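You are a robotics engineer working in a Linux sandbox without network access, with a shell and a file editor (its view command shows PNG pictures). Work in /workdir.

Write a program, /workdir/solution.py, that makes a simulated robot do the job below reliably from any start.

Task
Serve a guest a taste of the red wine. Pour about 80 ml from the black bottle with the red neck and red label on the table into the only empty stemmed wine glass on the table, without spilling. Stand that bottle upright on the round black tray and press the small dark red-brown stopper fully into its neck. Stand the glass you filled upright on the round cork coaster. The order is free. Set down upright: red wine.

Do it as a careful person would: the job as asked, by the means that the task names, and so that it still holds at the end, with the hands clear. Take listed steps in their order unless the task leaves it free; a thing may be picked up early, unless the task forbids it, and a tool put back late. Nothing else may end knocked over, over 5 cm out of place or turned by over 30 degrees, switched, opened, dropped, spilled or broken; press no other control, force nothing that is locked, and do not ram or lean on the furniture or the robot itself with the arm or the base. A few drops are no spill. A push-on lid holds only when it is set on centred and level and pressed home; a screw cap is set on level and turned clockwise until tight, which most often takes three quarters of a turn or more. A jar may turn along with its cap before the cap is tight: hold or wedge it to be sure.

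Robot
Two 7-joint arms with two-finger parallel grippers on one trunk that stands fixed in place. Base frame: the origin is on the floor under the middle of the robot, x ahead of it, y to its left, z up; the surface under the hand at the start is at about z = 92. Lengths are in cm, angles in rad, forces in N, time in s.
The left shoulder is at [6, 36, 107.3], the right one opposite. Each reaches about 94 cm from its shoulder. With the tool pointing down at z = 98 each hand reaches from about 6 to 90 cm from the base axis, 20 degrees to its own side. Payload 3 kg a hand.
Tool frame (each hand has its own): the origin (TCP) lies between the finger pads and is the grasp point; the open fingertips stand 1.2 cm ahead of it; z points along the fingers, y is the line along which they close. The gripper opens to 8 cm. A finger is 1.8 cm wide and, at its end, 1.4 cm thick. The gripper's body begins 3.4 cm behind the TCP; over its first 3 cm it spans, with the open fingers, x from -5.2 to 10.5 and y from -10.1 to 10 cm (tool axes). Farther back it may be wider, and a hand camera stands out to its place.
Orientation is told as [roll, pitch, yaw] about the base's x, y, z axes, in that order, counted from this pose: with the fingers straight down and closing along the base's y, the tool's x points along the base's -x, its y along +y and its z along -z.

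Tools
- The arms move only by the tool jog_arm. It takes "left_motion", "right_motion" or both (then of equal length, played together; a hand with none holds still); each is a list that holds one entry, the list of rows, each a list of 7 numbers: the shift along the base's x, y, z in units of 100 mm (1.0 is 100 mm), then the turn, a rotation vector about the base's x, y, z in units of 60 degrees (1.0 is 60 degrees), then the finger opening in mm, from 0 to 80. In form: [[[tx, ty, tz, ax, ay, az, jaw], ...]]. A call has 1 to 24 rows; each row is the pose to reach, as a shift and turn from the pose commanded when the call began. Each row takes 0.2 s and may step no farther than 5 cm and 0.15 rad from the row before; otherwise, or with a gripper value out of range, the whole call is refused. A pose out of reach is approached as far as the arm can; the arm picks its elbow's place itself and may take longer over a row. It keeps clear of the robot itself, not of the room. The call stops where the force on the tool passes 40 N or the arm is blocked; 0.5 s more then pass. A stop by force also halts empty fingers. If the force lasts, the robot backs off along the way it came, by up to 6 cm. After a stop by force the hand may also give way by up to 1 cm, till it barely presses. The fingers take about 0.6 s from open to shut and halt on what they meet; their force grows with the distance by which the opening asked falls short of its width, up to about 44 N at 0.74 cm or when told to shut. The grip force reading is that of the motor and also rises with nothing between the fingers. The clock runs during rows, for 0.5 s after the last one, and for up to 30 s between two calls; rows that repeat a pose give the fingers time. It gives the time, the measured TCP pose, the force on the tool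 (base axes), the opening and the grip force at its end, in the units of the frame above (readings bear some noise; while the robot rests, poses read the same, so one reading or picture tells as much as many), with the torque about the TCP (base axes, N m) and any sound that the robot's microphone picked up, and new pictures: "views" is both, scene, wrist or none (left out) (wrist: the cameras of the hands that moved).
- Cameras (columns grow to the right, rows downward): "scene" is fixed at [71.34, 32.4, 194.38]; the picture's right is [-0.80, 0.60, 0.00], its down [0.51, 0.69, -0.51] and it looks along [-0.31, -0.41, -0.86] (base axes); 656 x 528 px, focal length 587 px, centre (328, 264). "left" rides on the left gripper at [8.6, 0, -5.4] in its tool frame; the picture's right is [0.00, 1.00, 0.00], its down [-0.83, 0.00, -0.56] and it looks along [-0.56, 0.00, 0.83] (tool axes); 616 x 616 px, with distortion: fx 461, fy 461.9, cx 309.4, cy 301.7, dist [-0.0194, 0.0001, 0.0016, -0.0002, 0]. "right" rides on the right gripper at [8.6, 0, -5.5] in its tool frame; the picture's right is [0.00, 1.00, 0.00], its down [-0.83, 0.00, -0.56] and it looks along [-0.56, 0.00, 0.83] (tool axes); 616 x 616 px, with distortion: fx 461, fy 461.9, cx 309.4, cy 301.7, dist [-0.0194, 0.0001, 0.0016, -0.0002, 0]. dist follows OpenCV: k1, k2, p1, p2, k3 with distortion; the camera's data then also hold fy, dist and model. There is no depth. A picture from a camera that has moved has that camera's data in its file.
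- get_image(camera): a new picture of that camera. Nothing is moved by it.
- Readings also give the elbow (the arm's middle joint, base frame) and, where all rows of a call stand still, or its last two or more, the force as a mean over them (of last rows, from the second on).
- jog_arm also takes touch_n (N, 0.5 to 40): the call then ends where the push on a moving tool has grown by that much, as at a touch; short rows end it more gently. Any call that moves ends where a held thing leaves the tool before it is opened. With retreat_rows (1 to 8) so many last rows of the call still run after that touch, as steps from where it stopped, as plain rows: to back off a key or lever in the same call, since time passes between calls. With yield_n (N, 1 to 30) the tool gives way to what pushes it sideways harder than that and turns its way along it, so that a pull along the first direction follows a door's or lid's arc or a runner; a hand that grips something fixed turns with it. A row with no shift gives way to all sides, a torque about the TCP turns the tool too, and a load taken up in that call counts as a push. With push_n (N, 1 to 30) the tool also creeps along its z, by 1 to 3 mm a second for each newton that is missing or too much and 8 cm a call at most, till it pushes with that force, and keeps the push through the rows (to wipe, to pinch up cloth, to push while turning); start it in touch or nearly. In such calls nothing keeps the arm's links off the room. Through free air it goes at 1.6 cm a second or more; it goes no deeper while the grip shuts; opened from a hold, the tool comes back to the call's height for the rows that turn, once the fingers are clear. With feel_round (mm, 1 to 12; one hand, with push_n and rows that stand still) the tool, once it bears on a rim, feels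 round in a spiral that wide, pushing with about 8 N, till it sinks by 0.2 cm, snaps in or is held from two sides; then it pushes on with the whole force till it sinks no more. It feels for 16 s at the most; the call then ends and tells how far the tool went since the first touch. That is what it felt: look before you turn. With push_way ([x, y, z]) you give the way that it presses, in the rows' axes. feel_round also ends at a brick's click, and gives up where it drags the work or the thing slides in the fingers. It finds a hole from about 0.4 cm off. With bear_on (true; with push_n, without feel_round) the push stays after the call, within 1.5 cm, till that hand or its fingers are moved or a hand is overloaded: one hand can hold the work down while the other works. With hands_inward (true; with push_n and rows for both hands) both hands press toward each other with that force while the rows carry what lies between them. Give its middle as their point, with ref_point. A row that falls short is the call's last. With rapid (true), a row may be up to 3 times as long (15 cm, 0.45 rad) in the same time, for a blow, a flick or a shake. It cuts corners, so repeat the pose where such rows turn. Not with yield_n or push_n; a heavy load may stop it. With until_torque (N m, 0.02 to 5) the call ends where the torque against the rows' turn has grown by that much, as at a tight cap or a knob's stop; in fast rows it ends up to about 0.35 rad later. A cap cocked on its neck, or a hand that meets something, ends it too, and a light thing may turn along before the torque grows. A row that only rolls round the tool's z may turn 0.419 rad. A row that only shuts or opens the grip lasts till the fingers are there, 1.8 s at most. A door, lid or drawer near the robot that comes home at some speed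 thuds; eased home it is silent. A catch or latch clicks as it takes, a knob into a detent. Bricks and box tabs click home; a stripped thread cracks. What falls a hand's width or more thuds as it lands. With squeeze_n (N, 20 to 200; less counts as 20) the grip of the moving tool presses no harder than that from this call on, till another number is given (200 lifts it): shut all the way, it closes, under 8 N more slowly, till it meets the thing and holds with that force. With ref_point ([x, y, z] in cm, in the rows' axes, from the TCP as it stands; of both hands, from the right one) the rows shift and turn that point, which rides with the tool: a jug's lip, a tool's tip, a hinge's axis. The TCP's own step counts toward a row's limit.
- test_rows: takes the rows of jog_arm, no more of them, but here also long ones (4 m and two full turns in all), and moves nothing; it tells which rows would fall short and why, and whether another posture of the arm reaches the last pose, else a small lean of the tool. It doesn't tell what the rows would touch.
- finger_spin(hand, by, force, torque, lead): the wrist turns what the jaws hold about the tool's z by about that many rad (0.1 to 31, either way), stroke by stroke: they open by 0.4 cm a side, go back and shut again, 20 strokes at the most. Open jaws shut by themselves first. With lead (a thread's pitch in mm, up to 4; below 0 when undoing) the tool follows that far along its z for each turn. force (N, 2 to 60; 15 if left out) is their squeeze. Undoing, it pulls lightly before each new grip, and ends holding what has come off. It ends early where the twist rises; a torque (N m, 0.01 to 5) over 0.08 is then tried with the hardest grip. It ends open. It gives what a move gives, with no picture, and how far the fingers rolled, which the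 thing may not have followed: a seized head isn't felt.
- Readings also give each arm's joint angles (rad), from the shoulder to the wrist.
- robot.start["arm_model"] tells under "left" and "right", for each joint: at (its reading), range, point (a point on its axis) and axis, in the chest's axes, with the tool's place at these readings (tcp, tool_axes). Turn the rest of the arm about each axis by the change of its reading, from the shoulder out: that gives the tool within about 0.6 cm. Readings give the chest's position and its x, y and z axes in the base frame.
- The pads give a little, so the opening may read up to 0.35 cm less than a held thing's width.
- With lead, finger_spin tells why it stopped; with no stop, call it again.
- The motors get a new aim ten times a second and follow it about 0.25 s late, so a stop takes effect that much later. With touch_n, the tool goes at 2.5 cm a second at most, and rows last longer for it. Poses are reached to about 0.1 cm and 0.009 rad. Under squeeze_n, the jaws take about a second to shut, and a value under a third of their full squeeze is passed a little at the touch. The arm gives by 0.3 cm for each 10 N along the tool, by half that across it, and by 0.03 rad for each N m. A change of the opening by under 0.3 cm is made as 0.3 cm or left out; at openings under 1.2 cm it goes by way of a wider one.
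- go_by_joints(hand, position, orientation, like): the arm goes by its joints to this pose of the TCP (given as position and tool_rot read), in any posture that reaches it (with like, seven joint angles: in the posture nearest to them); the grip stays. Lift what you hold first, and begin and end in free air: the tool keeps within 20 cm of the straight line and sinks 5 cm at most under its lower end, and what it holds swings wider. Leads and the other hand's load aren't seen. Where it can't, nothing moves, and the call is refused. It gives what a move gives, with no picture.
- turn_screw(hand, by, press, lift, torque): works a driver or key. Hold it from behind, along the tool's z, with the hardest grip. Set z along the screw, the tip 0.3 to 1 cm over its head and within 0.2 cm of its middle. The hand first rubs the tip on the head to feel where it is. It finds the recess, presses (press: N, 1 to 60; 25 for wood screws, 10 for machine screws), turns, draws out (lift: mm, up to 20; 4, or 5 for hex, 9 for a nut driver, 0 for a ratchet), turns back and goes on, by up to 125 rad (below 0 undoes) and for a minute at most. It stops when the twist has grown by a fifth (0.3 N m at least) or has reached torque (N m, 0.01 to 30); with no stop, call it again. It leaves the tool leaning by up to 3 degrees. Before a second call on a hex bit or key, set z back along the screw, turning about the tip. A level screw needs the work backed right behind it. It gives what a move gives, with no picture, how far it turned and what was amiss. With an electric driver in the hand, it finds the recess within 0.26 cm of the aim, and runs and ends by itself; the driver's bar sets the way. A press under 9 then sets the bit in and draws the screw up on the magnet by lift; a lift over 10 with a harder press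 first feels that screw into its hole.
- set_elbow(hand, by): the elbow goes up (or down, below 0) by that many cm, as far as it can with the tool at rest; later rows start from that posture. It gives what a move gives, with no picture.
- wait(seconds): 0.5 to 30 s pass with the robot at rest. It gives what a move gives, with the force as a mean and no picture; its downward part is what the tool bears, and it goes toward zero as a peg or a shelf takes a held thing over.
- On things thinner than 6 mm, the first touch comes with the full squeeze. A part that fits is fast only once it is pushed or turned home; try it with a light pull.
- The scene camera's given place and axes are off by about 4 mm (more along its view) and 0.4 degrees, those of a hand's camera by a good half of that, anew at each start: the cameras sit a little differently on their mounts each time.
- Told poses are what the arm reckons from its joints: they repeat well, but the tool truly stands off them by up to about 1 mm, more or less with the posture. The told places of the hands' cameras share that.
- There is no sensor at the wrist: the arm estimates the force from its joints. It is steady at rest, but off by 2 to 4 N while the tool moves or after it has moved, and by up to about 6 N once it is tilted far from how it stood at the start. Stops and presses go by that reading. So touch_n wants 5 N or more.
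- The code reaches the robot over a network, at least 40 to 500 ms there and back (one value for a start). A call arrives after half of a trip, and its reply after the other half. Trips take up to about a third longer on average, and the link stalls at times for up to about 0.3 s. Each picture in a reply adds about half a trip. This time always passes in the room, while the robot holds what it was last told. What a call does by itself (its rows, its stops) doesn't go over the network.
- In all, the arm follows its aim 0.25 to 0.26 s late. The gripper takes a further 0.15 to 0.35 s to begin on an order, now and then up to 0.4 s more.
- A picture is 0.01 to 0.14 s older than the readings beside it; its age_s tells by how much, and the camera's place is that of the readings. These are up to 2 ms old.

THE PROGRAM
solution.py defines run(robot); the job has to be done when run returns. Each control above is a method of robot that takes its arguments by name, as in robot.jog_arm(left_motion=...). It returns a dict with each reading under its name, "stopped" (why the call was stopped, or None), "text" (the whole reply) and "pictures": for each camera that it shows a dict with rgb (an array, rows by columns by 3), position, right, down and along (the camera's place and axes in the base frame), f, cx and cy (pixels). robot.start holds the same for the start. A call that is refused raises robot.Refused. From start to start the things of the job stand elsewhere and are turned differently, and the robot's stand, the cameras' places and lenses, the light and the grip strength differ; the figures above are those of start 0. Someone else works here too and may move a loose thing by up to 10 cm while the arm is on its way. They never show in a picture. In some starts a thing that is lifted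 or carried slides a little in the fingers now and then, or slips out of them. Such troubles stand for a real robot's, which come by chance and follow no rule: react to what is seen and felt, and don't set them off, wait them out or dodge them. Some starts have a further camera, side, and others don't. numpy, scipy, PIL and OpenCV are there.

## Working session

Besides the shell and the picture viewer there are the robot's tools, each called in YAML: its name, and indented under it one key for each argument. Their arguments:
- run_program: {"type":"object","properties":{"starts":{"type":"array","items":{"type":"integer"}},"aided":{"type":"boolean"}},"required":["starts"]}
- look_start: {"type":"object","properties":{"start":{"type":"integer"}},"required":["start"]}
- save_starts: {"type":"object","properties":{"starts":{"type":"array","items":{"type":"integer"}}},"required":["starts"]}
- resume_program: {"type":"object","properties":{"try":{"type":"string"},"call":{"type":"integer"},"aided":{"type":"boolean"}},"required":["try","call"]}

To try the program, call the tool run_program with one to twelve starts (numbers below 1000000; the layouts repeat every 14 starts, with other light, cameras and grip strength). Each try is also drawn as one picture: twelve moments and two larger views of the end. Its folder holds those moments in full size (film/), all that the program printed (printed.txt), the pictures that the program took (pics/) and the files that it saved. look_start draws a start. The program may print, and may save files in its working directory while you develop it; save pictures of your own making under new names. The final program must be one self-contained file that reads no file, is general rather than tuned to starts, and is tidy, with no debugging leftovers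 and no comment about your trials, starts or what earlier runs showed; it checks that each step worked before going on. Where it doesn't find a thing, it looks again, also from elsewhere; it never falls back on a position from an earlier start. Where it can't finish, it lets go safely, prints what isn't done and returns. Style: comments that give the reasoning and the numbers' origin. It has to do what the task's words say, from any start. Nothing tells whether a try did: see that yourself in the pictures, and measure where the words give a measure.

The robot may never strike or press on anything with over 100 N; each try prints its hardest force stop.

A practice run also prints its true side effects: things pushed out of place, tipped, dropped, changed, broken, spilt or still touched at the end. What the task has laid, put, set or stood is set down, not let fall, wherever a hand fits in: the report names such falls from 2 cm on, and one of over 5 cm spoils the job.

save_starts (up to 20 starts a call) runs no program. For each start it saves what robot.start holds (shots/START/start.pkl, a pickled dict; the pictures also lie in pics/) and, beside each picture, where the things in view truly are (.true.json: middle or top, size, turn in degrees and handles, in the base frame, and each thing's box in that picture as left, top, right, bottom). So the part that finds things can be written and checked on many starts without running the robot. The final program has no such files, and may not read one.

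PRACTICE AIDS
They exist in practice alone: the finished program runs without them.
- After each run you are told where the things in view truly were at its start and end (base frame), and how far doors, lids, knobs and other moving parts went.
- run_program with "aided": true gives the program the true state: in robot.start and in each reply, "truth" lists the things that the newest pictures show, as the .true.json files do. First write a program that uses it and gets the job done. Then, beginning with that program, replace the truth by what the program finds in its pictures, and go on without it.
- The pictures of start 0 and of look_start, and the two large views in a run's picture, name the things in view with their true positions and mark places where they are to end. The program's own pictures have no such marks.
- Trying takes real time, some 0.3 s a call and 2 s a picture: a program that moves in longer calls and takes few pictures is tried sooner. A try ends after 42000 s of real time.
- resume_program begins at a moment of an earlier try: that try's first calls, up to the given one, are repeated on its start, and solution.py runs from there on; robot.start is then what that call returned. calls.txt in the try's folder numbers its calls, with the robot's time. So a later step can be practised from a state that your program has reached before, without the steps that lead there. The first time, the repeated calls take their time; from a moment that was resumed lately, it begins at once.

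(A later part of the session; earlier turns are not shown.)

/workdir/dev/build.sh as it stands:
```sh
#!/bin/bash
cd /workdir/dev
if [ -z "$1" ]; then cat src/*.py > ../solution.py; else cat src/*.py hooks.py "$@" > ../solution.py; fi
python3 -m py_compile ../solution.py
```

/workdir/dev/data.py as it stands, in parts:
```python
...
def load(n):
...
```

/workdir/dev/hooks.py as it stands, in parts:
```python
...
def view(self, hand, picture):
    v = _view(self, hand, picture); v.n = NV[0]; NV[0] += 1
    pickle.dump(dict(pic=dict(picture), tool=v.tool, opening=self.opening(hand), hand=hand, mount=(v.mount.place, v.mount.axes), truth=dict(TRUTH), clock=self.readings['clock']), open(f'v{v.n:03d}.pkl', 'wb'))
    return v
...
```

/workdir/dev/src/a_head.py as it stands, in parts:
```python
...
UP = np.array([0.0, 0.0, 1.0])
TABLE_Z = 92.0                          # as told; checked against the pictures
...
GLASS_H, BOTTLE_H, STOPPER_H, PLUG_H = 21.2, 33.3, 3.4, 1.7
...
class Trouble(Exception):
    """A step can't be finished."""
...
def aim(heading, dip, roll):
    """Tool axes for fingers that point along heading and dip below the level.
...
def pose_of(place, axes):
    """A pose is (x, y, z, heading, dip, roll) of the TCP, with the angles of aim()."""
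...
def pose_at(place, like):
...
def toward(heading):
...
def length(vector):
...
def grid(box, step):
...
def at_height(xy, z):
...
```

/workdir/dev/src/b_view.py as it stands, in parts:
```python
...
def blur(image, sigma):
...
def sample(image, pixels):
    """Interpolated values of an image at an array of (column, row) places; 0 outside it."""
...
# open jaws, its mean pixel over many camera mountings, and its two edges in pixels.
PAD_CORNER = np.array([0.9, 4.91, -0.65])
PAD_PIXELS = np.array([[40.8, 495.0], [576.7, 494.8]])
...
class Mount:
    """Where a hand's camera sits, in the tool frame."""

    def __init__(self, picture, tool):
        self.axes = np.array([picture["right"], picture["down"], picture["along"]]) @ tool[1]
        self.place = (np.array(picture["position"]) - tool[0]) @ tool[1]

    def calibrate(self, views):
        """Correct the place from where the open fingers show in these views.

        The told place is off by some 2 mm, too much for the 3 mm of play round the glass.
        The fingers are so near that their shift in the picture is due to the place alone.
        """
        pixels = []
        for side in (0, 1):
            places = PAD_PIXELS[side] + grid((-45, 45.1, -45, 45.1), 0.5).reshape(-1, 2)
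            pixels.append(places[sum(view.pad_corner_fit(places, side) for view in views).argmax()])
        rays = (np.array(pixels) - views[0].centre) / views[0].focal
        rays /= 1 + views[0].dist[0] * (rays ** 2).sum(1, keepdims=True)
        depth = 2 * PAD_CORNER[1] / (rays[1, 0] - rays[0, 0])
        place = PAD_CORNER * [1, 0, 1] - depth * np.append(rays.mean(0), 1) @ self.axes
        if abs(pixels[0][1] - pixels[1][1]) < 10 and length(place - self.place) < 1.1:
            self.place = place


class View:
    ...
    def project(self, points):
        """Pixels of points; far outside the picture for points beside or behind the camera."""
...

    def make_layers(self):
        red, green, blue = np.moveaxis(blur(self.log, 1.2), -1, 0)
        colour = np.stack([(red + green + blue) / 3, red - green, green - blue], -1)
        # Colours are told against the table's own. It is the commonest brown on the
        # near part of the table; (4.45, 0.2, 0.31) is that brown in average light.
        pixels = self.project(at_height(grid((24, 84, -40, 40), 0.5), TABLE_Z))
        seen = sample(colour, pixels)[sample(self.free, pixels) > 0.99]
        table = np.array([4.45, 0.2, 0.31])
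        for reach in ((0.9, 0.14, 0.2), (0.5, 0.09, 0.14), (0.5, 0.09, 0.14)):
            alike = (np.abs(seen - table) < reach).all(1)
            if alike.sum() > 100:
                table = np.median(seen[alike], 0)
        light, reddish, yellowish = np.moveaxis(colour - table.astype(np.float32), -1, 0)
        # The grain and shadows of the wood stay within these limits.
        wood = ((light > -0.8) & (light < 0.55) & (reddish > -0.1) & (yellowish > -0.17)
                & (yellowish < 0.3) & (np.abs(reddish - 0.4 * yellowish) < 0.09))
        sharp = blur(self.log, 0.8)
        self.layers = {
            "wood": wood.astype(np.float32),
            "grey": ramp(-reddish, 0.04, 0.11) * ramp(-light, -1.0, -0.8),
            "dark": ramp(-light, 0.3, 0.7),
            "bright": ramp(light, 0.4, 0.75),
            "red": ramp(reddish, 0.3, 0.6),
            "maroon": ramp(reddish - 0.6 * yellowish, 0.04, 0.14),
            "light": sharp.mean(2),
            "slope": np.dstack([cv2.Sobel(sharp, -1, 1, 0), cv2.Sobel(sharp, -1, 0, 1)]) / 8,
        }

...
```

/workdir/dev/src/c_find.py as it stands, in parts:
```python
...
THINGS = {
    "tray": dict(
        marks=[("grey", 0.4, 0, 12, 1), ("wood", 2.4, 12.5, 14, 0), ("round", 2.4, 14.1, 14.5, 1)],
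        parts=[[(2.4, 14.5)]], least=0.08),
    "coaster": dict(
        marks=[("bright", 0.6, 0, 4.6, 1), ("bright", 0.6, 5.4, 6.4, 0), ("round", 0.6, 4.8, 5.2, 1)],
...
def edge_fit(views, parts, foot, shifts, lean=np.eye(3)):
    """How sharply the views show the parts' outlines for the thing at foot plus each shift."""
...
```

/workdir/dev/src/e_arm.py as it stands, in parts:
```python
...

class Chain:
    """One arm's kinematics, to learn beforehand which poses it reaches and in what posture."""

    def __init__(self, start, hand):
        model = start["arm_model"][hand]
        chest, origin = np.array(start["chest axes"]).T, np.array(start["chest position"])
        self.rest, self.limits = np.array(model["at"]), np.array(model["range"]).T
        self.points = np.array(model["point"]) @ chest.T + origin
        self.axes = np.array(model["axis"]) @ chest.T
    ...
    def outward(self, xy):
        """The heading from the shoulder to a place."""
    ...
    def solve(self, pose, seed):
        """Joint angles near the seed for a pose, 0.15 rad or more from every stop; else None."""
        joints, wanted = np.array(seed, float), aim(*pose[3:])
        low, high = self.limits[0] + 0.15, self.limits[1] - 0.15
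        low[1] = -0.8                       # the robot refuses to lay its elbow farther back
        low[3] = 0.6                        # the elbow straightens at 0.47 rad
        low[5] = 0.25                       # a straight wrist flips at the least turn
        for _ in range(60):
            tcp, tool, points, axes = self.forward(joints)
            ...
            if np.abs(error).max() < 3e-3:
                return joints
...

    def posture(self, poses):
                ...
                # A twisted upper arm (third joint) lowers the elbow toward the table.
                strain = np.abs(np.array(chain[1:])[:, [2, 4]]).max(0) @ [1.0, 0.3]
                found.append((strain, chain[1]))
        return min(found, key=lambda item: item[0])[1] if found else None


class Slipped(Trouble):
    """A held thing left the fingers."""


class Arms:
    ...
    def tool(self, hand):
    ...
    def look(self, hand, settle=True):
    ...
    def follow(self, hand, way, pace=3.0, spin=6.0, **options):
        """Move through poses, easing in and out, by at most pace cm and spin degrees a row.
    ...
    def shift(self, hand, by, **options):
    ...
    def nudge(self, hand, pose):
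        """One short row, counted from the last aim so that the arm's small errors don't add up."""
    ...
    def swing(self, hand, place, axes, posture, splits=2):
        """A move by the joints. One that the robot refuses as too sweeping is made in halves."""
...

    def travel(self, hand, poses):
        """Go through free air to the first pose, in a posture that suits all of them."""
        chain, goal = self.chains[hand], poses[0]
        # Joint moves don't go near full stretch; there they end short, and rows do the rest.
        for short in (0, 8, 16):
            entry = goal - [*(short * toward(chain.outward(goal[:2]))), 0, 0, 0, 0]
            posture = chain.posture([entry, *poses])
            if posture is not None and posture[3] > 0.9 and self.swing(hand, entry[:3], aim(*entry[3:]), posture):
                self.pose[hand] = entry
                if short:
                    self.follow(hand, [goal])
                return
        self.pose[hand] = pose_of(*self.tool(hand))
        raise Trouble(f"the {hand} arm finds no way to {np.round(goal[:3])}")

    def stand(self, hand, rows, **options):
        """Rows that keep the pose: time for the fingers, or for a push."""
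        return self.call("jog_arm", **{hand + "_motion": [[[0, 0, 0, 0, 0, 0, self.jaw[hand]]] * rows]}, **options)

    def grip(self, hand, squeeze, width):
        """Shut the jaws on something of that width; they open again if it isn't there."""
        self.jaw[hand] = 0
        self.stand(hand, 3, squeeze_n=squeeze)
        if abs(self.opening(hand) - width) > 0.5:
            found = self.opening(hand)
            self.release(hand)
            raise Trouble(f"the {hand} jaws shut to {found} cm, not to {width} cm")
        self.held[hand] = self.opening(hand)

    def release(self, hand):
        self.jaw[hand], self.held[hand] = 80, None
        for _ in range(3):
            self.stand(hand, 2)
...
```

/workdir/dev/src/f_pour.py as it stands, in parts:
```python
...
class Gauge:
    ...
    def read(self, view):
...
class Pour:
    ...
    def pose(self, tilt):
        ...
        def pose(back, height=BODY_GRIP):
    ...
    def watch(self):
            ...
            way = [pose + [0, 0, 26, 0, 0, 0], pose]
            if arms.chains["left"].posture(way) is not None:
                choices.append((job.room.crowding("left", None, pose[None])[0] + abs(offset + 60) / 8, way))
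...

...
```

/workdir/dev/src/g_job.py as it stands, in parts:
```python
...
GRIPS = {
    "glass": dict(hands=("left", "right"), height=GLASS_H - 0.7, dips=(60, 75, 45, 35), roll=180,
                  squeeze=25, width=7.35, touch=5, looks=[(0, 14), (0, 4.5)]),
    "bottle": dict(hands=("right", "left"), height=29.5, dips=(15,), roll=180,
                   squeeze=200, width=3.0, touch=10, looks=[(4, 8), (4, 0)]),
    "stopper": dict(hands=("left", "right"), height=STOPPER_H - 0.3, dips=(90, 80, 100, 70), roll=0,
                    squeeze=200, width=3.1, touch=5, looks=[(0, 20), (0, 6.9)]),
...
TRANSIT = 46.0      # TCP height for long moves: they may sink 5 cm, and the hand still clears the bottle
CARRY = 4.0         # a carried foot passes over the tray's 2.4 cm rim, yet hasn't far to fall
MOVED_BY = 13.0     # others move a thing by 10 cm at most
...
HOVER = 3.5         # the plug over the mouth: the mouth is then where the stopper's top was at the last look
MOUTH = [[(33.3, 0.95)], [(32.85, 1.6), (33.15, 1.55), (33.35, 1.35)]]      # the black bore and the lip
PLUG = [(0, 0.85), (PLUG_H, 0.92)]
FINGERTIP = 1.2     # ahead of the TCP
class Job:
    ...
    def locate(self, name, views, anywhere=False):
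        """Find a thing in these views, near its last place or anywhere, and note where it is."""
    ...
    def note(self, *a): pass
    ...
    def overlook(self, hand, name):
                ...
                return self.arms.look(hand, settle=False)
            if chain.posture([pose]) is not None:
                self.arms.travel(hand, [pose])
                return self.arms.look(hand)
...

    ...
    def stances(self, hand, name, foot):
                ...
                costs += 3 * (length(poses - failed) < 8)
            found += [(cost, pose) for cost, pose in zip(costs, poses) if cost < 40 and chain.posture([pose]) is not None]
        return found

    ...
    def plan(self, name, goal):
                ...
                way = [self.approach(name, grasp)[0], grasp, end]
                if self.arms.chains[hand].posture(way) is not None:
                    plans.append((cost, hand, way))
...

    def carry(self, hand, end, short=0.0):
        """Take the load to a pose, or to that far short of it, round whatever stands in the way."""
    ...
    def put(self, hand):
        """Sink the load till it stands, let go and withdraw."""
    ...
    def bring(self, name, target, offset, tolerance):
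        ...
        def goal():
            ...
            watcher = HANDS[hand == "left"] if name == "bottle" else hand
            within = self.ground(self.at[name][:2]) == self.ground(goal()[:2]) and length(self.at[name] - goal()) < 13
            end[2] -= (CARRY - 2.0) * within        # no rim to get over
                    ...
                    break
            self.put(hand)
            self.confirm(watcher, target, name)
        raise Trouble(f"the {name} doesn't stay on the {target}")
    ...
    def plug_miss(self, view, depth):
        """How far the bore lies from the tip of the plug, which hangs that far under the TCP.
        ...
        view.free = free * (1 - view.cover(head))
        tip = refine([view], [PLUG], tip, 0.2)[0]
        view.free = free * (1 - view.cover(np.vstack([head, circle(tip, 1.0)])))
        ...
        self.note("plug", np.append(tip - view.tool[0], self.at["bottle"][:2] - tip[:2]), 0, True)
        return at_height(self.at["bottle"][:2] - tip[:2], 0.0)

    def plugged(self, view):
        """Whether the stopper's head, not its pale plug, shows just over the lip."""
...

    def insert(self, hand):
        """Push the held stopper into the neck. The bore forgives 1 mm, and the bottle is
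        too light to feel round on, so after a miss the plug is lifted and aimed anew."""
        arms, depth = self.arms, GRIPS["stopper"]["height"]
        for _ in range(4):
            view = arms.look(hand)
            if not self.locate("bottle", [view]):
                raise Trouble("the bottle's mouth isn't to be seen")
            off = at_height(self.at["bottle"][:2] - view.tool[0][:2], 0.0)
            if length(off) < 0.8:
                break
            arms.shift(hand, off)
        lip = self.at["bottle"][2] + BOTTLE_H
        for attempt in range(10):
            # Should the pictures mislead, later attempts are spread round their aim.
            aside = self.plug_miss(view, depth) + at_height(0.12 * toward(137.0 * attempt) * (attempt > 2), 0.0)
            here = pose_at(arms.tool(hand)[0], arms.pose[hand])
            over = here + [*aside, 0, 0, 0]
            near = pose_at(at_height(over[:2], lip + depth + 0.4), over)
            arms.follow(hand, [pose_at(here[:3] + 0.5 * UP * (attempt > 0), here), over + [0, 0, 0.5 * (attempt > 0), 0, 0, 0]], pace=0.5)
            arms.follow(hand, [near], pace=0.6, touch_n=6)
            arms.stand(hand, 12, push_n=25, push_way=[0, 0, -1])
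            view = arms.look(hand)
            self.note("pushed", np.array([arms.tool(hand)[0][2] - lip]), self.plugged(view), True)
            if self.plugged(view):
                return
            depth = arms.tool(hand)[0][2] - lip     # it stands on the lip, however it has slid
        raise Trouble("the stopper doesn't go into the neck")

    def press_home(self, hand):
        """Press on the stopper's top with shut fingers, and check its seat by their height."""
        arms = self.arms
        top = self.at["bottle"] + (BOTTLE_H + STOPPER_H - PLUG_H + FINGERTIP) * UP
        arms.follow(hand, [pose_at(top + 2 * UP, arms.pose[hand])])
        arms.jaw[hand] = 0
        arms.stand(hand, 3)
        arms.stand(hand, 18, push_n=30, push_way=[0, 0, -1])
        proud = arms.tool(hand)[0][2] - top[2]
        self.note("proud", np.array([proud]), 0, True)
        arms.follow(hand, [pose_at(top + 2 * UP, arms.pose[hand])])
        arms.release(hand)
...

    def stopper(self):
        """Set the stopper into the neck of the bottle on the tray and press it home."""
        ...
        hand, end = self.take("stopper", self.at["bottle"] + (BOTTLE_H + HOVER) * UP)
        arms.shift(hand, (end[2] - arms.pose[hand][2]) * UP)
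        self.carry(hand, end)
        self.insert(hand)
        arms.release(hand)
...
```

```bash
cd /workdir/dev; cat > ed.py <<'EOF'
def sub(f,a,b,n=1):
    f='/workdir/dev/src/'+f
    s=open(f).read(); assert s.count(a)>=1,(f,a); open(f,'w').write(s.replace(a,b) if n==0 else s.replace(a,b,n))
def cut(f,a,b,new):
    f='/workdir/dev/src/'+f
    s=open(f).read(); i=s.index(a); j=s.index(b,i) if b else len(s); open(f,'w').write(s[:i]+new+s[j:])
EOF
python3 - <<'EOF'
from ed import *
sub('b_view.py','PAD_CORNER = np.array([0.9, 4.91, -0.65])','PAD_CORNER = np.array([0.99, 4.91, -0.6])')
sub('b_view.py','''    """Where a hand's camera sits, in the tool frame."""
''','''    """Where a hand's camera sits in the tool frame, and the colour that it gives the table."""
''')
sub('b_view.py','''        self.place = (np.array(picture["position"]) - tool[0]) @ tool[1]
''','''        self.place = (np.array(picture["position"]) - tool[0]) @ tool[1]
        self.table = None
''')
sub('b_view.py','''        pixels = []
        for side in (0, 1):''','''        self.table = np.median([view.table_colour() for view in views], 0)
        pixels = []
        for side in (0, 1):''')
cut('b_view.py','    def make_layers','        # The grain and','''    def colour(self):
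        """Lightness, redness and yellowness of each pixel."""
        red, green, blue = np.moveaxis(blur(self.log, 1.2), -1, 0)
        return np.stack([(red + green + blue) / 3, red - green, green - blue], -1)

    def table_colour(self):
        """The commonest brown on the near part of the table, sought from that wood in average light."""
        pixels = self.project(at_height(grid((24, 84, -40, 40), 0.5), TABLE_Z))
        seen = sample(self.colour(), pixels)[sample(self.free, pixels) > 0.99]
        table = np.array([4.45, 0.2, 0.31])
        for reach in ((0.9, 0.14, 0.2), (0.5, 0.09, 0.14), (0.5, 0.09, 0.14)):
            alike = (np.abs(seen - table) < reach).all(1)
            if alike.sum() > 100:
                table = np.median(seen[alike], 0)
        return table

    def make_layers(self):
        """Colours are told against the table's own, which cancels the camera's cast."""
        light, reddish, yellowish = np.moveaxis(self.colour() - self.mount.table.astype(np.float32), -1, 0)
''')
sub('e_arm.py','''

class Slipped(''','''
    def entry(self, poses):
        """Where a joint move should end to begin these poses, and in what posture; else None.

        Joint moves don't go near full stretch; there they end short, and rows do the rest.
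        """
        for short in (0, 8, 16):
            entry = poses[0] - [*(short * toward(self.outward(poses[0][:2]))), 0, 0, 0, 0]
            posture = self.posture([entry, *poses])
            if posture is not None and posture[3] > 0.9:
                return entry, posture
        return None


class Slipped(''')
cut('e_arm.py','    def travel(','    def stand(','''    def travel(self, hand, poses):
        """Go through free air to the first pose, in a posture that suits all of them."""
        entry, posture = self.chains[hand].entry(poses) or (None, None)
        if entry is None or not self.swing(hand, entry[:3], aim(*entry[3:]), posture):
            self.pose[hand] = pose_of(*self.tool(hand))
            raise Trouble(f"the {hand} arm finds no way to {np.round(poses[0][:3])}")
        self.pose[hand] = entry
        if length(entry - poses[0]) > 1:
            self.follow(hand, poses[:1])

    def settle(self, hand, xy):
        """Take out the 1 mm by which the arm misses its aim, going by its own readings."""
        for _ in range(4):
            miss = xy - self.tool(hand)[0][:2]
            if length(miss) < 0.04:
                break
            self.nudge(hand, self.pose[hand] + [*(0.7 * miss), 0, 0, 0, 0])
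        self.pose[hand] = pose_at(self.tool(hand)[0], self.pose[hand])

    def push(self, hand, force, rows):
        """Press straight down and ease off again. Returns the TCP's height and whether a snap was heard."""
        before = self.readings[hand + "_wrist_force"][2]
        self.stand(hand, rows, push_n=force, push_way=[0, 0, -1])
        height, snap = self.tool(hand)[0][2], "snap" in str(self.readings.get("heard"))
        # The push stays after the call, the aim lying 0.55 mm under the tool for each newton.
        self.pose[hand] = pose_at(self.tool(hand)[0], self.pose[hand])
        ease = 0.055 * np.clip(self.readings[hand + "_wrist_force"][2] - before, 0, force)
        self.nudge(hand, self.pose[hand] + [0, 0, ease, 0, 0, 0])
        self.pose[hand] = pose_at(self.tool(hand)[0], self.pose[hand])
        return height, snap

''')
sub('g_job.py','if self.arms.chains[hand].posture(way) is not None:','if self.arms.chains[hand].entry(way):')
sub('g_job.py','if chain.posture([pose]) is not None:\n                self.arms.travel','if chain.entry([pose]):\n                self.arms.travel')
sub('f_pour.py','if arms.chains["left"].posture(way) is not None:','if arms.chains["left"].entry(way):')
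sub('g_job.py','height=STOPPER_H - 0.3, dips','height=STOPPER_H - 0.6, dips')
sub('g_job.py','PLUG = [(0, 0.85), (PLUG_H, 0.92)]','PLUG = [(0, 0.77), (0.3, 0.92), (PLUG_H, 0.92)]')
sub('g_job.py','CARRY = 4.0 ','CARRY = 4.5 ')
sub('g_job.py','''    def carry(self''','''    def sag(self, hand):
        """How far the load has sunk in the fingers since it was grasped, by the hand's own camera."""
        name = self.load[hand][0]
        view = self.arms.look(hand, settle=False)
        sags = np.arange(-2, 4.6, 0.07)
        aside = at_height(grid((-0.15, 0.2, -0.15, 0.2), 0.15).reshape(-1, 1, 2), 0.0)
        fit = edge_fit([view], THINGS[self.kind[name]]["parts"], view.tool[0] - GRIPS[name]["height"] * UP,
                       (aside - sags[:, None] * UP).reshape(-1, 3))
        sag = sags[fit.argmax() % len(sags)]
        self.note("sag", np.array([sag]), fit.max(), True)
        return sag

    def lift(self, hand, to):
        """Lift the load till its foot is at that height, and see that it has come along."""
        name, height, origin = self.load[hand]
        self.arms.shift(hand, (to + height - self.arms.pose[hand][2]) * UP, pace=1.0)
        sag = self.sag(hand)
        self.load[hand] = name, height + sag, origin
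        if sag > 1.2:
            raise Slipped(f"the {name} slid {sag:.1f} cm through the fingers")

    def carry(self''')
cut('g_job.py','            within = self.ground','            self.put(hand)\n','''            # Within the tray there is no rim to get over.
            within = target == "tray" and length(self.at[name] - self.at[target]) < 9
            clear = self.floor + (2.5 if within else CARRY)
            self.lift(hand, clear)
            # Look again from 13 cm off, before the rim and before the load hides the target, and over it.
            for short in (13, 0, 0, 0):
                end[:3] = at_height(goal()[:2], arms.pose[hand][2])
                self.carry(hand, end, short)
                if short:
                    self.load[hand] = name, GRIPS[name]["height"] + self.sag(hand), self.load[hand][2]
                    arms.shift(hand, max(clear + self.load[hand][1] - end[2], 0) * UP)
                self.locate(target, [arms.look(watcher)])
                if not short and length(goal()[:2] - end[:2]) < 0.5:
                    break
''')
cut('g_job.py','    def plugged(','    def stopper(','''    def insert(self, hand):
        """Push the held stopper into the neck. The bore forgives 1 mm, and the bottle is
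        too light to feel round on, so after a miss the plug is lifted and aimed anew."""
        arms, height = self.arms, GRIPS["stopper"]["height"]
        lip, depth = self.at["bottle"][2] + BOTTLE_H, height
        for attempt in range(12):
            view = arms.look(hand)
            if not self.locate("bottle", [view]):
                raise Trouble("the bottle's mouth isn't to be seen")
            off = at_height(self.at["bottle"][:2] - view.tool[0][:2], 0.0)
            if length(off) > 0.8:
                arms.shift(hand, off)
                continue
            # Should the pictures mislead, later attempts are spread round their aim.
            xy = view.tool[0][:2] + self.plug_miss(view, depth) + 0.13 * toward(137.0 * attempt) * (attempt > 3)
            if not arms.follow(hand, [pose_at(at_height(xy, lip + height + 1.3), arms.pose[hand])], pace=1.0, touch_n=6):
                arms.follow(hand, [pose_at(at_height(xy, lip + depth + 0.5), arms.pose[hand])], pace=0.4, touch_n=6)
                arms.settle(hand, xy)
            for _ in range(3):
                level, snap = arms.push(hand, 25, 12)
                sunk = height + self.sag(hand) - (level - lip)
                self.note("pushed", np.array([level - lip, sunk]), snap, True)
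                # A plug that is 1 cm in stands by itself; one that has only begun is pushed on.
                if snap or sunk > 1.0 and level - lip < depth - 1.0:
                    return
                if sunk < 0.4:
                    break
            depth = level - lip                     # it stood on the lip, however it has slid
            arms.shift(hand, HOVER * UP, pace=1.0)
        raise Trouble("the stopper doesn't go into the neck")

    def press_home(self, hand):
        """Press on the stopper's top with shut fingers, and check its seat by their height."""
        arms = self.arms
        top = self.at["bottle"] + (BOTTLE_H + STOPPER_H - PLUG_H + FINGERTIP) * UP
        arms.follow(hand, [pose_at(top + 2 * UP, arms.pose[hand])])
        arms.jaw[hand] = 0
        arms.stand(hand, 3)
        proud = arms.push(hand, 30, 18)[0] - top[2]
        self.note("proud", np.array([proud]), 0, True)
        arms.shift(hand, 2 * UP)
        arms.release(hand)
        if abs(proud) > 0.3:
            raise Trouble(f"the stopper's top is {proud:.1f} cm off its seat")

''')
sub('g_job.py','return at_height(self.at["bottle"][:2] - tip[:2], 0.0)','return self.at["bottle"][:2] - tip[:2]')
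sub('g_job.py','[PLUG], tip, 0.2)','[PLUG], tip, 0.3)')
sub('g_job.py','''        arms.shift(hand, (end[2] - arms.pose[hand][2]) * UP)
        self.carry(hand, end)
''','''        self.lift(hand, self.floor + CARRY)
        arms.shift(hand, (end[2] - arms.pose[hand][2]) * UP)
        self.carry(hand, end)
''')
EOF
sed -i 's/m=Mount.__new__(Mount); m.place,m.axes=d\[.mount.\]/m=Mount.__new__(Mount); m.place,m.axes=d["mount"]; m.table=d.get("table")/; s/v.truth=d\[.truth.\]; v.hand=d\[.hand.\]; return v/v.truth=d["truth"]; v.hand=d["hand"]; m.table=v.table_colour() if m.table is None else m.table; return v/' lib.py
sed -i "s/truth=dict(TRUTH), clock/table=v.mount.table, truth=dict(TRUTH), clock/" hooks.py
cat lib.py | sed -n 6,10p; python3 t25.py 11 13 4 7
```

```text
def V(run,n):
    d=pickle.load(open(glob.glob(f'/workdir/runs/{run}')[0]+f'/v{n:03d}.pkl','rb'))
    m=Mount.__new__(Mount); m.place,m.axes=d["mount"]; m.table=d.get("table")
    v=View(d['pic'],d['tool'],d['opening'],m); v.truth=d["truth"]; v.hand=d["hand"]; m.table=v.table_colour() if m.table is None else m.table; return v
def draw(v,parts,foot,col=(0,255,0),im=None,step=3):
 4 | l d45  15> 15 q3 0.2 q5-0.4 c 0.0 4.9s | r d15 -45>-45 q3 0.1 q5-1.3 c 0.0 0.5s | l d90  15> 15 q3 0.0 q5 0.0 c 0.0 1.4s | l d60 -15> 15 q3-0.1 q5 0.1 c 0.0 1.7s | r d15 -45>-45 q3 0.1 q5-1.3 c 0.0 0.5s
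 7 | l d45  15> 15 q3 0.2 q5-0.4 c 0.0 4.9s | r d15 -30>-45 q3-0.0 q5-1.2 c 0.6 0.5s | l d90  15> 15 q3 0.1 q5 0.0 c 0.0 1.3s | l d75  60> 15 q3-0.0 q5-0.2 c 1.1 3.1s | r d15 -45>-45 q3 0.1 q5-1.3 c 0.0 0.6s
11 | NONE | r d15 -45>-45 q3 0.1 q5-1.3 c 0.0 0.5s | l d90  15> 15 q3 0.0 q5 0.0 c 0.0 1.0s | NONE | r d15 -45>-45 q3 0.1 q5-1.3 c 0.0 0.6s
13 | r d60 -15>-15 q3-0.2 q5-0.1 c 0.0 10.8s | r d15 -45>-45 q3 0.1 q5-1.3 c 0.3 0.6s | l d90  15> 15 q3 0.0 q5 0.0 c 0.0 1.6s | l d60 -15> 15 q3-0.1 q5 0.1 c 0.0 1.9s | r d15 -45>-45 q3 0.1 q5-1.3 c 0.0 0.6s
```

```bash
cd /workdir/dev; python3 - <<'EOF'
from ed import *
sub('e_arm.py','''        low[5] = 0.25                       # a straight wrist flips at the least turn
''','')
sub('e_arm.py','''                strain = np.abs(np.array(chain[1:])[:, [2, 4]]).max(0) @ [1.0, 0.3]
''','''                chain = np.array(chain)
                strain = np.abs(chain[1:, [2, 4]]).max(0) @ [1.0, 0.3] + 0.8 * (chain[1:, 5].min() < BENT_WRIST)
''')
sub('e_arm.py','''class Chain:''','''BENT_WRIST = 0.25       # rad of the sixth joint; a straighter wrist flips at the least turn


class Chain:''')
sub('g_job.py','''            found += [(cost, pose) for cost, pose in zip(costs, poses) if cost < 40 and chain.posture([pose]) is not None]
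''','''            for cost, pose in zip(costs, poses):
                joints = chain.posture([pose]) if cost < 40 else None
                if joints is not None:
                    found.append((cost + 5 * (joints[5] < BENT_WRIST) + 3 * abs(joints[2]), pose))
''')
EOF
python3 t25.py
```

```text
 0 | r d15 -30>-30 q3 0.0 q5-1.3 c 0.0 0.4s | l d60   0>  0 q3 0.0 q5-0.0 c 0.0 2.0s | l d90  15> 15 q3 0.0 q5 0.0 c 0.0 1.5s | l d60 -15> 15 q3-0.1 q5 0.1 c 0.0 1.6s | r d15 -30>-30 q3-0.0 q5-1.3 c 0.0 0.4s
 1 | l d35  30> 30 q3 0.1 q5-0.7 c 0.0 1.7s | r d15 -30>-30 q3-0.0 q5-1.3 c 0.0 0.4s | l d90  15> 15 q3 0.0 q5 0.0 c 0.0 1.5s | l d60 -15> 15 q3-0.1 q5 0.1 c 0.0 1.6s | r d15 -30>-30 q3-0.0 q5-1.3 c 0.0 0.4s
 2 | l d45  15> 30 q3 0.0 q5-0.3 c 0.5 1.7s | r d15 -30>-30 q3-0.0 q5-1.3 c 0.0 0.4s | l d100  15> 15 q3-0.0 q5 0.0 c 0.0 1.9s | l d60 -15> 15 q3-0.1 q5 0.1 c 0.0 1.5s | r d15 -30>-30 q3-0.0 q5-1.3 c 0.0 0.4s
 3 | l d45  15> 30 q3 0.0 q5-0.3 c 0.0 5.5s | r d15 -30>-30 q3 0.0 q5-1.3 c 2.0 0.4s | l d100  15> 15 q3-0.0 q5 0.0 c 0.0 1.9s | l d60 -15> 30 q3-0.1 q5 0.1 c 0.0 1.7s | r d15 -30>-30 q3-0.0 q5-1.3 c 0.0 0.5s
 4 | r d60 -15>-15 q3-0.3 q5-0.1 c 0.0 10.0s | r d15 -45>-30 q3 0.1 q5-1.3 c 0.0 0.5s | l d90  15> 15 q3 0.0 q5 0.0 c 0.0 1.5s | l d60 -15> 15 q3-0.1 q5 0.1 c 0.0 1.8s | r d15 -30>-30 q3-0.0 q5-1.3 c 0.0 0.6s
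 5 | l d60  15> 15 q3 0.0 q5-0.2 c 0.0 1.9s | r d15 -45>-30 q3-0.0 q5-1.2 c 3.8 0.4s | l d100  30> 15 q3-0.0 q5 0.1 c 0.8 1.8s | l d75 -15> 15 q3-0.0 q5 0.1 c 1.2 1.9s | r d15 -30>-30 q3-0.0 q5-1.3 c 0.0 0.4s
 6 | l d60  15> 15 q3 0.0 q5-0.2 c 0.0 1.7s | r d15 -30>-30 q3-0.0 q5-1.3 c 0.0 0.4s | l d90  15> 15 q3 0.0 q5 0.0 c 0.0 1.5s | l d60 -15> 15 q3-0.1 q5 0.1 c 0.0 1.5s | r d15 -30>-30 q3-0.0 q5-1.3 c 0.0 0.4s
 7 | l d45   0> 30 q3 0.3 q5-0.2 c 0.0 6.0s | r d15 -30>-30 q3-0.0 q5-1.2 c 0.6 0.4s | l d90  15> 15 q3 0.1 q5 0.0 c 0.0 1.4s | l d45 -30> 15 q3-1.1 q5-0.2 c 0.0 1.7s | r d15 -30>-30 q3-0.0 q5-1.3 c 0.0 0.4s
 8 | l d45  15> 30 q3 0.1 q5-0.3 c 0.0 5.9s | r d15 -30>-30 q3-0.0 q5-1.3 c 0.0 0.4s | l d90  15> 15 q3 0.0 q5 0.0 c 0.0 1.7s | l d75 -15> 30 q3-0.0 q5 0.1 c 0.5 1.6s | r d15 -30>-30 q3-0.0 q5-1.3 c 0.0 0.4s
 9 | l d45  15> 30 q3 0.0 q5-0.3 c 0.3 1.7s | r d15  30> 30 q3-0.1 q5 1.2 c 0.5 1.2s | l d100  15> 15 q3-0.0 q5 0.0 c 0.0 2.1s | l d75  60> 15 q3 0.0 q5-0.2 c 1.1 1.8s | r d15 -30>-30 q3 0.0 q5-1.3 c 0.0 0.4s
10 | r d15 -30>-30 q3 0.0 q5-1.3 c 0.0 0.4s | l d60  15>  0 q3 0.0 q5-0.2 c 0.0 1.8s | l d90  15> 15 q3 0.0 q5 0.0 c 0.0 1.6s | l d60 -15> 15 q3-0.1 q5 0.1 c 0.0 1.5s | r d15 -30>-30 q3-0.0 q5-1.3 c 0.0 0.4s
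11 | l d35  15> 30 q3 0.3 q5-0.5 c 0.0 6.3s | r d15 -30>-30 q3-0.0 q5-1.3 c 0.0 0.6s | l d90  15> 15 q3 0.0 q5 0.0 c 0.0 1.3s | l d45 -30> 15 q3-0.8 q5-0.2 c 0.0 2.2s | r d15 -30>-30 q3-0.0 q5-1.3 c 0.0 0.5s
12 | l d60  15> 15 q3 0.0 q5-0.2 c 0.0 1.6s | r d15 -30>-30 q3-0.1 q5-1.3 c 0.0 0.4s | l d100  15> 15 q3-0.0 q5 0.0 c 0.0 1.8s | l d60 -15>  0 q3-0.1 q5 0.1 c 0.0 1.6s | r d15 -30>-30 q3-0.0 q5-1.3 c 0.0 0.4s
13 | r d60 -15>-15 q3-0.2 q5-0.1 c 0.0 9.6s | r d15 -45>-30 q3 0.1 q5-1.3 c 0.3 0.4s | l d90  15> 15 q3 0.0 q5 0.0 c 0.0 1.5s | l d60 -15> 15 q3-0.1 q5 0.1 c 0.0 1.6s | r d15 -30>-30 q3-0.0 q5-1.3 c 0.0 0.4s
```

```bash
cd /workdir/dev; ./build.sh z2.py
```

```text
(no output)
```

run_program:
  starts: [0,1,2,3,4,5,6,7,9,10,11,13]
  aided: true

```text
start 0: the program ran to its end; ended at 479 s after 258 calls; force stops 0; side effects: none; picture: runs/017_start0/film.png
truly, at the start (base frame, cm): red wine bottle middle [71.6, -8.0, 108.6], turned -160.0 degrees; white wine glass middle [73.3, 3.6, 102.6], turned -91.0 degrees; round tray middle [50.3, 2.2, 93.2], turned -88.0 degrees; coaster middle [27.5, -27.7, 92.3], turned 16.0 degrees
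truly, at the end (base frame, cm): red wine bottle middle [48.9, -3.2, 109.0], turned -135.0 degrees; white wine glass middle [27.6, -27.6, 103.2], turned -115.0 degrees; round tray middle [50.3, 2.2, 93.2], turned -88.0 degrees; coaster middle [27.5, -27.7, 92.3], turned 16.0 degrees; red wine stopper middle [48.9, -3.2, 125.6], turned -84.0 degrees; spittoon middle [57.0, -46.0, 100.3], turned -100.0 degrees; dark chocolate middle [50.9, -27.9, 93.3], turned -157.0 degrees
TROUBLE 109 the left hand lost its hold
TROUBLE 159 the left hand lost its hold
TROUBLE 329 the left hand lost its hold
TROUBLE 479 the right arm finds no way to [ 43. -13. 138.]

start 1: the program ran to its end; ended at 280 s after 170 calls; force stops 0; side effects: none; picture: runs/017_start1/film.png
truly, at the start (base frame, cm): red wine bottle middle [69.3, -14.4, 108.6], turned 117.0 degrees; white wine glass middle [75.7, 21.6, 102.6], turned 25.0 degrees; round tray middle [53.2, 8.0, 93.2], turned -90.0 degrees; coaster middle [32.8, -33.7, 92.3], turned 66.0 degrees; red wine stopper middle [32.0, 12.0, 93.7], turned -90.0 degrees
truly, at the end (base frame, cm): red wine bottle middle [52.6, 1.8, 109.0], turned 144.0 degrees; white wine glass middle [32.8, -33.7, 103.2], turned -3.0 degrees; round tray middle [53.2, 8.0, 93.2], turned -90.0 degrees; coaster middle [32.8, -33.7, 92.3], turned 65.0 degrees; red wine stopper middle [52.6, 1.8, 125.6], turned -83.0 degrees; spittoon middle [57.0, -46.0, 100.3], turned -100.0 degrees; carafe middle [65.0, -62.5, 104.5], turned -90.0 degrees
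TROUBLE 280 the right arm finds no way to [ 47.  -8. 138.]

start 2: the program ran to its end; ended at 352 s after 168 calls; force stops 0; side effects: none; picture: runs/017_start2/film.png
truly, at the start (base frame, cm): red wine bottle middle [72.9, -25.3, 108.6], turned 119.0 degrees; white wine glass middle [75.1, 23.5, 102.6], turned -114.0 degrees; round tray middle [53.3, 13.0, 93.2], turned -90.0 degrees; coaster middle [31.5, -9.4, 92.3], turned 16.0 degrees
truly, at the end (base frame, cm): red wine bottle middle [52.9, 7.0, 109.0], turned 168.0 degrees; white wine glass middle [31.5, -9.3, 103.2], turned -119.0 degrees; round tray middle [53.2, 13.0, 93.2], turned -90.0 degrees; coaster middle [31.5, -9.4, 92.3], turned 16.0 degrees; red wine stopper middle [52.9, 7.0, 125.6], turned -86.0 degrees
TROUBLE 351 the left arm finds no way to [ 49.   7. 138.]

start 3: the program ran to its end; ended at 338 s after 170 calls; force stops 0; side effects: none; picture: runs/017_start3/film.png
truly, at the start (base frame, cm): red wine bottle middle [79.3, -27.3, 108.6], turned 174.0 degrees; white wine glass middle [75.5, 8.1, 102.6], turned -151.0 degrees; round tray middle [53.3, 13.0, 93.2], turned -90.0 degrees; coaster middle [32.0, -29.7, 92.3], turned -23.0 degrees
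truly, at the end (base frame, cm): red wine bottle middle [52.6, 7.3, 109.0], turned -134.0 degrees; white wine glass middle [32.0, -29.8, 103.2], turned -152.0 degrees; round tray middle [53.3, 13.0, 93.2], turned -90.0 degrees; coaster middle [32.0, -29.7, 92.3], turned -23.0 degrees; red wine stopper middle [52.6, 7.3, 125.6], turned -85.0 degrees; spittoon middle [57.0, -41.0, 100.3], turned -100.0 degrees; dark chocolate middle [53.9, -24.1, 93.3], turned -66.0 degrees; dark chocolate middle [55.1, -21.1, 93.3], turned 23.0 degrees; dark chocolate middle [50.9, -22.9, 93.3], turned -157.0 degrees
TROUBLE 338 the right arm finds no way to [ 48.  -3. 138.]

start 4: the program ran to its end; ended at 189 s after 98 calls; force stops 0; side effects: red bottle is still touched; picture: runs/017_start4/film.png
truly, at the start (base frame, cm): red wine bottle middle [75.7, -30.0, 108.6], turned 93.0 degrees; white wine glass middle [66.1, -11.9, 102.6], turned -97.0 degrees; round tray middle [52.1, 13.6, 93.2], turned -7.0 degrees; coaster middle [32.8, -25.3, 92.3], turned 139.0 degrees
truly, at the end (base frame, cm): red wine bottle middle [51.4, 7.6, 109.1], turned 163.0 degrees; white wine glass middle [52.2, 21.5, 103.0], turned -67.0 degrees; round tray middle [52.1, 13.7, 93.2], turned -6.0 degrees; coaster middle [32.8, -25.3, 92.3], turned 139.0 degrees; jar lid middle [51.0, 51.1, 98.1], turned -87.0 degrees; red wine stopper middle [32.0, 12.0, 93.7], turned -90.0 degrees; jar lid middle [51.4, 58.9, 98.1], turned -94.0 degrees; aroma jar middle [51.4, 58.9, 95.2], turned -94.0 degrees; jar lid middle [51.6, 66.7, 98.1], turned -92.0 degrees; aroma jar middle [51.6, 66.7, 95.2], turned -92.0 degrees; dark chocolate middle [52.1, -24.9, 93.3],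 turned 109.0 degrees; champagne cork middle [76.7, 32.6, 93.4], turned -20.0 degrees; dark chocolate middle [55.1, -26.1, 93.3], turned 23.0 degrees; small dish middle [53.0, -27.0, 93.0], turned -90.0 degrees; dark chocolate middle [50.9, -27.9, 93.3], turned -157.0 degrees; red wine glass middle [86.0, -9.2, 102.8], turned -90.0 degrees
TROUBLE 189 something is in the way under the bottle

start 5: the program ran to its end; ended at 297 s after 184 calls; force stops 0; side effects: none; picture: runs/017_start5/film.png
truly, at the start (base frame, cm): red wine bottle middle [86.4, -24.0, 108.6], turned 18.0 degrees; white wine glass middle [76.3, 19.1, 102.6], turned -9.0 degrees; round tray middle [53.3, 13.0, 93.2], turned -90.0 degrees; coaster middle [29.8, 5.0, 92.3], turned -130.0 degrees
truly, at the end (base frame, cm): red wine bottle middle [52.4, 6.9, 109.0], turned 52.0 degrees; white wine glass middle [30.0, 4.8, 103.2], turned 12.0 degrees; round tray middle [53.2, 13.0, 93.2], turned -90.0 degrees; coaster middle [29.8, 5.0, 92.3], turned -130.0 degrees; red wine stopper middle [52.4, 6.9, 125.6], turned -86.0 degrees
TROUBLE 297 the left arm finds no way to [ 48.   7. 138.]

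start 6: the program ran to its end; ended at 310 s after 176 calls; force stops 0; side effects: none; picture: runs/017_start6/film.png
truly, at the start (base frame, cm): red wine bottle middle [66.5, -16.3, 108.6], turned -115.0 degrees; white wine glass middle [74.1, 15.4, 102.6], turned 90.0 degrees; round tray middle [53.2, 8.0, 93.2], turned -90.0 degrees; coaster middle [25.7, -5.0, 92.3], turned -57.0 degrees
truly, at the end (base frame, cm): red wine bottle middle [52.6, 1.9, 109.0], turned -98.0 degrees; white wine glass middle [25.8, -4.9, 103.2], turned 73.0 degrees; round tray middle [53.3, 8.0, 93.2], turned -90.0 degrees; coaster middle [25.7, -5.0, 92.3], turned -57.0 degrees; red wine stopper middle [52.6, 1.9, 125.6], turned -83.0 degrees
TROUBLE 310 the left arm finds no way to [ 49.   2. 138.]

start 7: the program ran to its end; ended at 292 s after 175 calls; force stops 0; side effects: none; picture: runs/017_start7/film.png
truly, at the start (base frame, cm): red wine bottle middle [86.1, -34.3, 108.6], turned -3.0 degrees; white wine glass middle [63.9, -18.6, 102.6], turned -98.0 degrees; round tray middle [61.6, 7.7, 93.2], turned -92.0 degrees; coaster middle [37.1, -27.6, 92.3], turned -89.0 degrees
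truly, at the end (base frame, cm): red wine bottle middle [60.1, 1.9, 109.0], turned 47.0 degrees; white wine glass middle [37.1, -27.5, 103.2], turned -43.0 degrees; round tray middle [61.6, 7.7, 93.2], turned -92.0 degrees; coaster middle [37.1, -27.6, 92.3], turned -89.0 degrees; red wine stopper middle [60.1, 1.9, 125.6], turned -73.0 degrees; spittoon middle [57.0, -51.0, 100.3], turned -100.0 degrees; dark chocolate middle [55.1, -31.1, 93.3], turned 23.0 degrees
TROUBLE 292 the right arm finds no way to [ 54.  -8. 138.]

start 9: the program ran to its end; ended at 373 s after 193 calls; force stops 0; side effects: none; picture: runs/017_start9/film.png
truly, at the start (base frame, cm): red wine bottle middle [85.0, -11.7, 108.6], turned 113.0 degrees; white wine glass middle [77.7, 14.5, 102.6], turned -5.0 degrees; round tray middle [55.3, 20.0, 93.2], turned 94.0 degrees; coaster middle [30.2, 4.6, 92.3], turned -132.0 degrees
truly, at the end (base frame, cm): red wine bottle middle [55.2, 19.6, 109.0], turned 119.0 degrees; white wine glass middle [30.3, 4.4, 103.2], turned 19.0 degrees; round tray middle [55.3, 20.0, 93.2], turned 94.0 degrees; coaster middle [30.2, 4.6, 92.3], turned -132.0 degrees; red wine stopper middle [55.2, 19.6, 125.6], turned -110.0 degrees
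DONE 372.3

start 10: the program ran to its end; ended at 341 s after 175 calls; force stops 0; side effects: none; picture: runs/017_start10/film.png
truly, at the start (base frame, cm): red wine bottle middle [75.0, -1.8, 108.6], turned -163.0 degrees; white wine glass middle [74.5, 10.6, 102.6], turned 169.0 degrees; round tray middle [53.2, 8.0, 93.2], turned -90.0 degrees; coaster middle [25.9, -10.0, 92.3], turned 151.0 degrees; jar lid middle [51.2, 43.3, 98.1], turned -96.0 degrees; dark chocolate middle [52.1, -24.9, 93.3], turned 109.0 degrees; aroma jar middle [51.2, 43.3, 95.2], turned -96.0 degrees
truly, at the end (base frame, cm): red wine bottle middle [52.2, 2.0, 109.0], turned -149.0 degrees; white wine glass middle [25.8, -10.3, 103.2], turned 139.0 degrees; round tray middle [53.2, 8.0, 93.2], turned -90.0 degrees; coaster middle [25.9, -10.0, 92.3], turned 151.0 degrees; red wine stopper middle [52.2, 2.0, 125.6], turned -83.0 degrees
TROUBLE 340 the left arm finds no way to [ 48.   2. 138.]

start 11: the program ran to its end; ended at 304 s after 172 calls; force stops 0; side effects: none; picture: runs/017_start11/film.png
truly, at the start (base frame, cm): red wine bottle middle [74.7, -23.2, 108.6], turned 151.0 degrees; white wine glass middle [81.2, 1.8, 102.6], turned -96.0 degrees; round tray middle [57.8, 10.2, 93.2], turned -103.0 degrees; coaster middle [32.0, -33.2, 92.3], turned 31.0 degrees
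truly, at the end (base frame, cm): red wine bottle middle [56.7, 4.4, 109.0], turned 179.0 degrees; white wine glass middle [31.9, -33.2, 103.2], turned -81.0 degrees; round tray middle [57.8, 10.2, 93.2], turned -104.0 degrees; coaster middle [32.0, -33.2, 92.3], turned 31.0 degrees; red wine stopper middle [56.7, 4.4, 125.6], turned -70.0 degrees; spittoon middle [62.0, -46.0, 100.3], turned -100.0 degrees; carafe middle [70.0, -62.5, 104.5], turned -90.0 degrees
TROUBLE 304 the right arm finds no way to [ 51.  -5. 138.]

start 13: the program ran to its end; ended at 355 s after 179 calls; force stops 0; side effects: none; picture: runs/017_start13/film.png
truly, at the start (base frame, cm): red wine bottle middle [79.5, -30.0, 108.6], turned -169.0 degrees; white wine glass middle [70.7, -13.5, 102.6], turned 153.0 degrees; round tray middle [53.2, 8.0, 93.2], turned -90.0 degrees; coaster middle [33.5, -30.2, 92.3], turned -45.0 degrees
truly, at the end (base frame, cm): red wine bottle middle [52.3, 2.2, 109.0], turned -101.0 degrees; white wine glass middle [33.5, -30.1, 103.2], turned 179.0 degrees; round tray middle [53.2, 8.0, 93.2], turned -90.0 degrees; coaster middle [33.5, -30.2, 92.3], turned -45.0 degrees; red wine stopper middle [52.3, 2.2, 125.6], turned -68.0 degrees; spittoon middle [57.0, -46.0, 100.3], turned -100.0 degrees; dark chocolate middle [50.9, -27.9, 93.3], turned -157.0 degrees; dark chocolate middle [53.9, -29.1, 93.3], turned -66.0 degrees; dark chocolate middle [52.1, -24.9, 93.3], turned 109.0 degrees; dark chocolate middle [55.1, -26.1, 93.3], turned 23.0 degrees
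TROUBLE 354 the right arm finds no way to [ 47.  -8. 138.]
```

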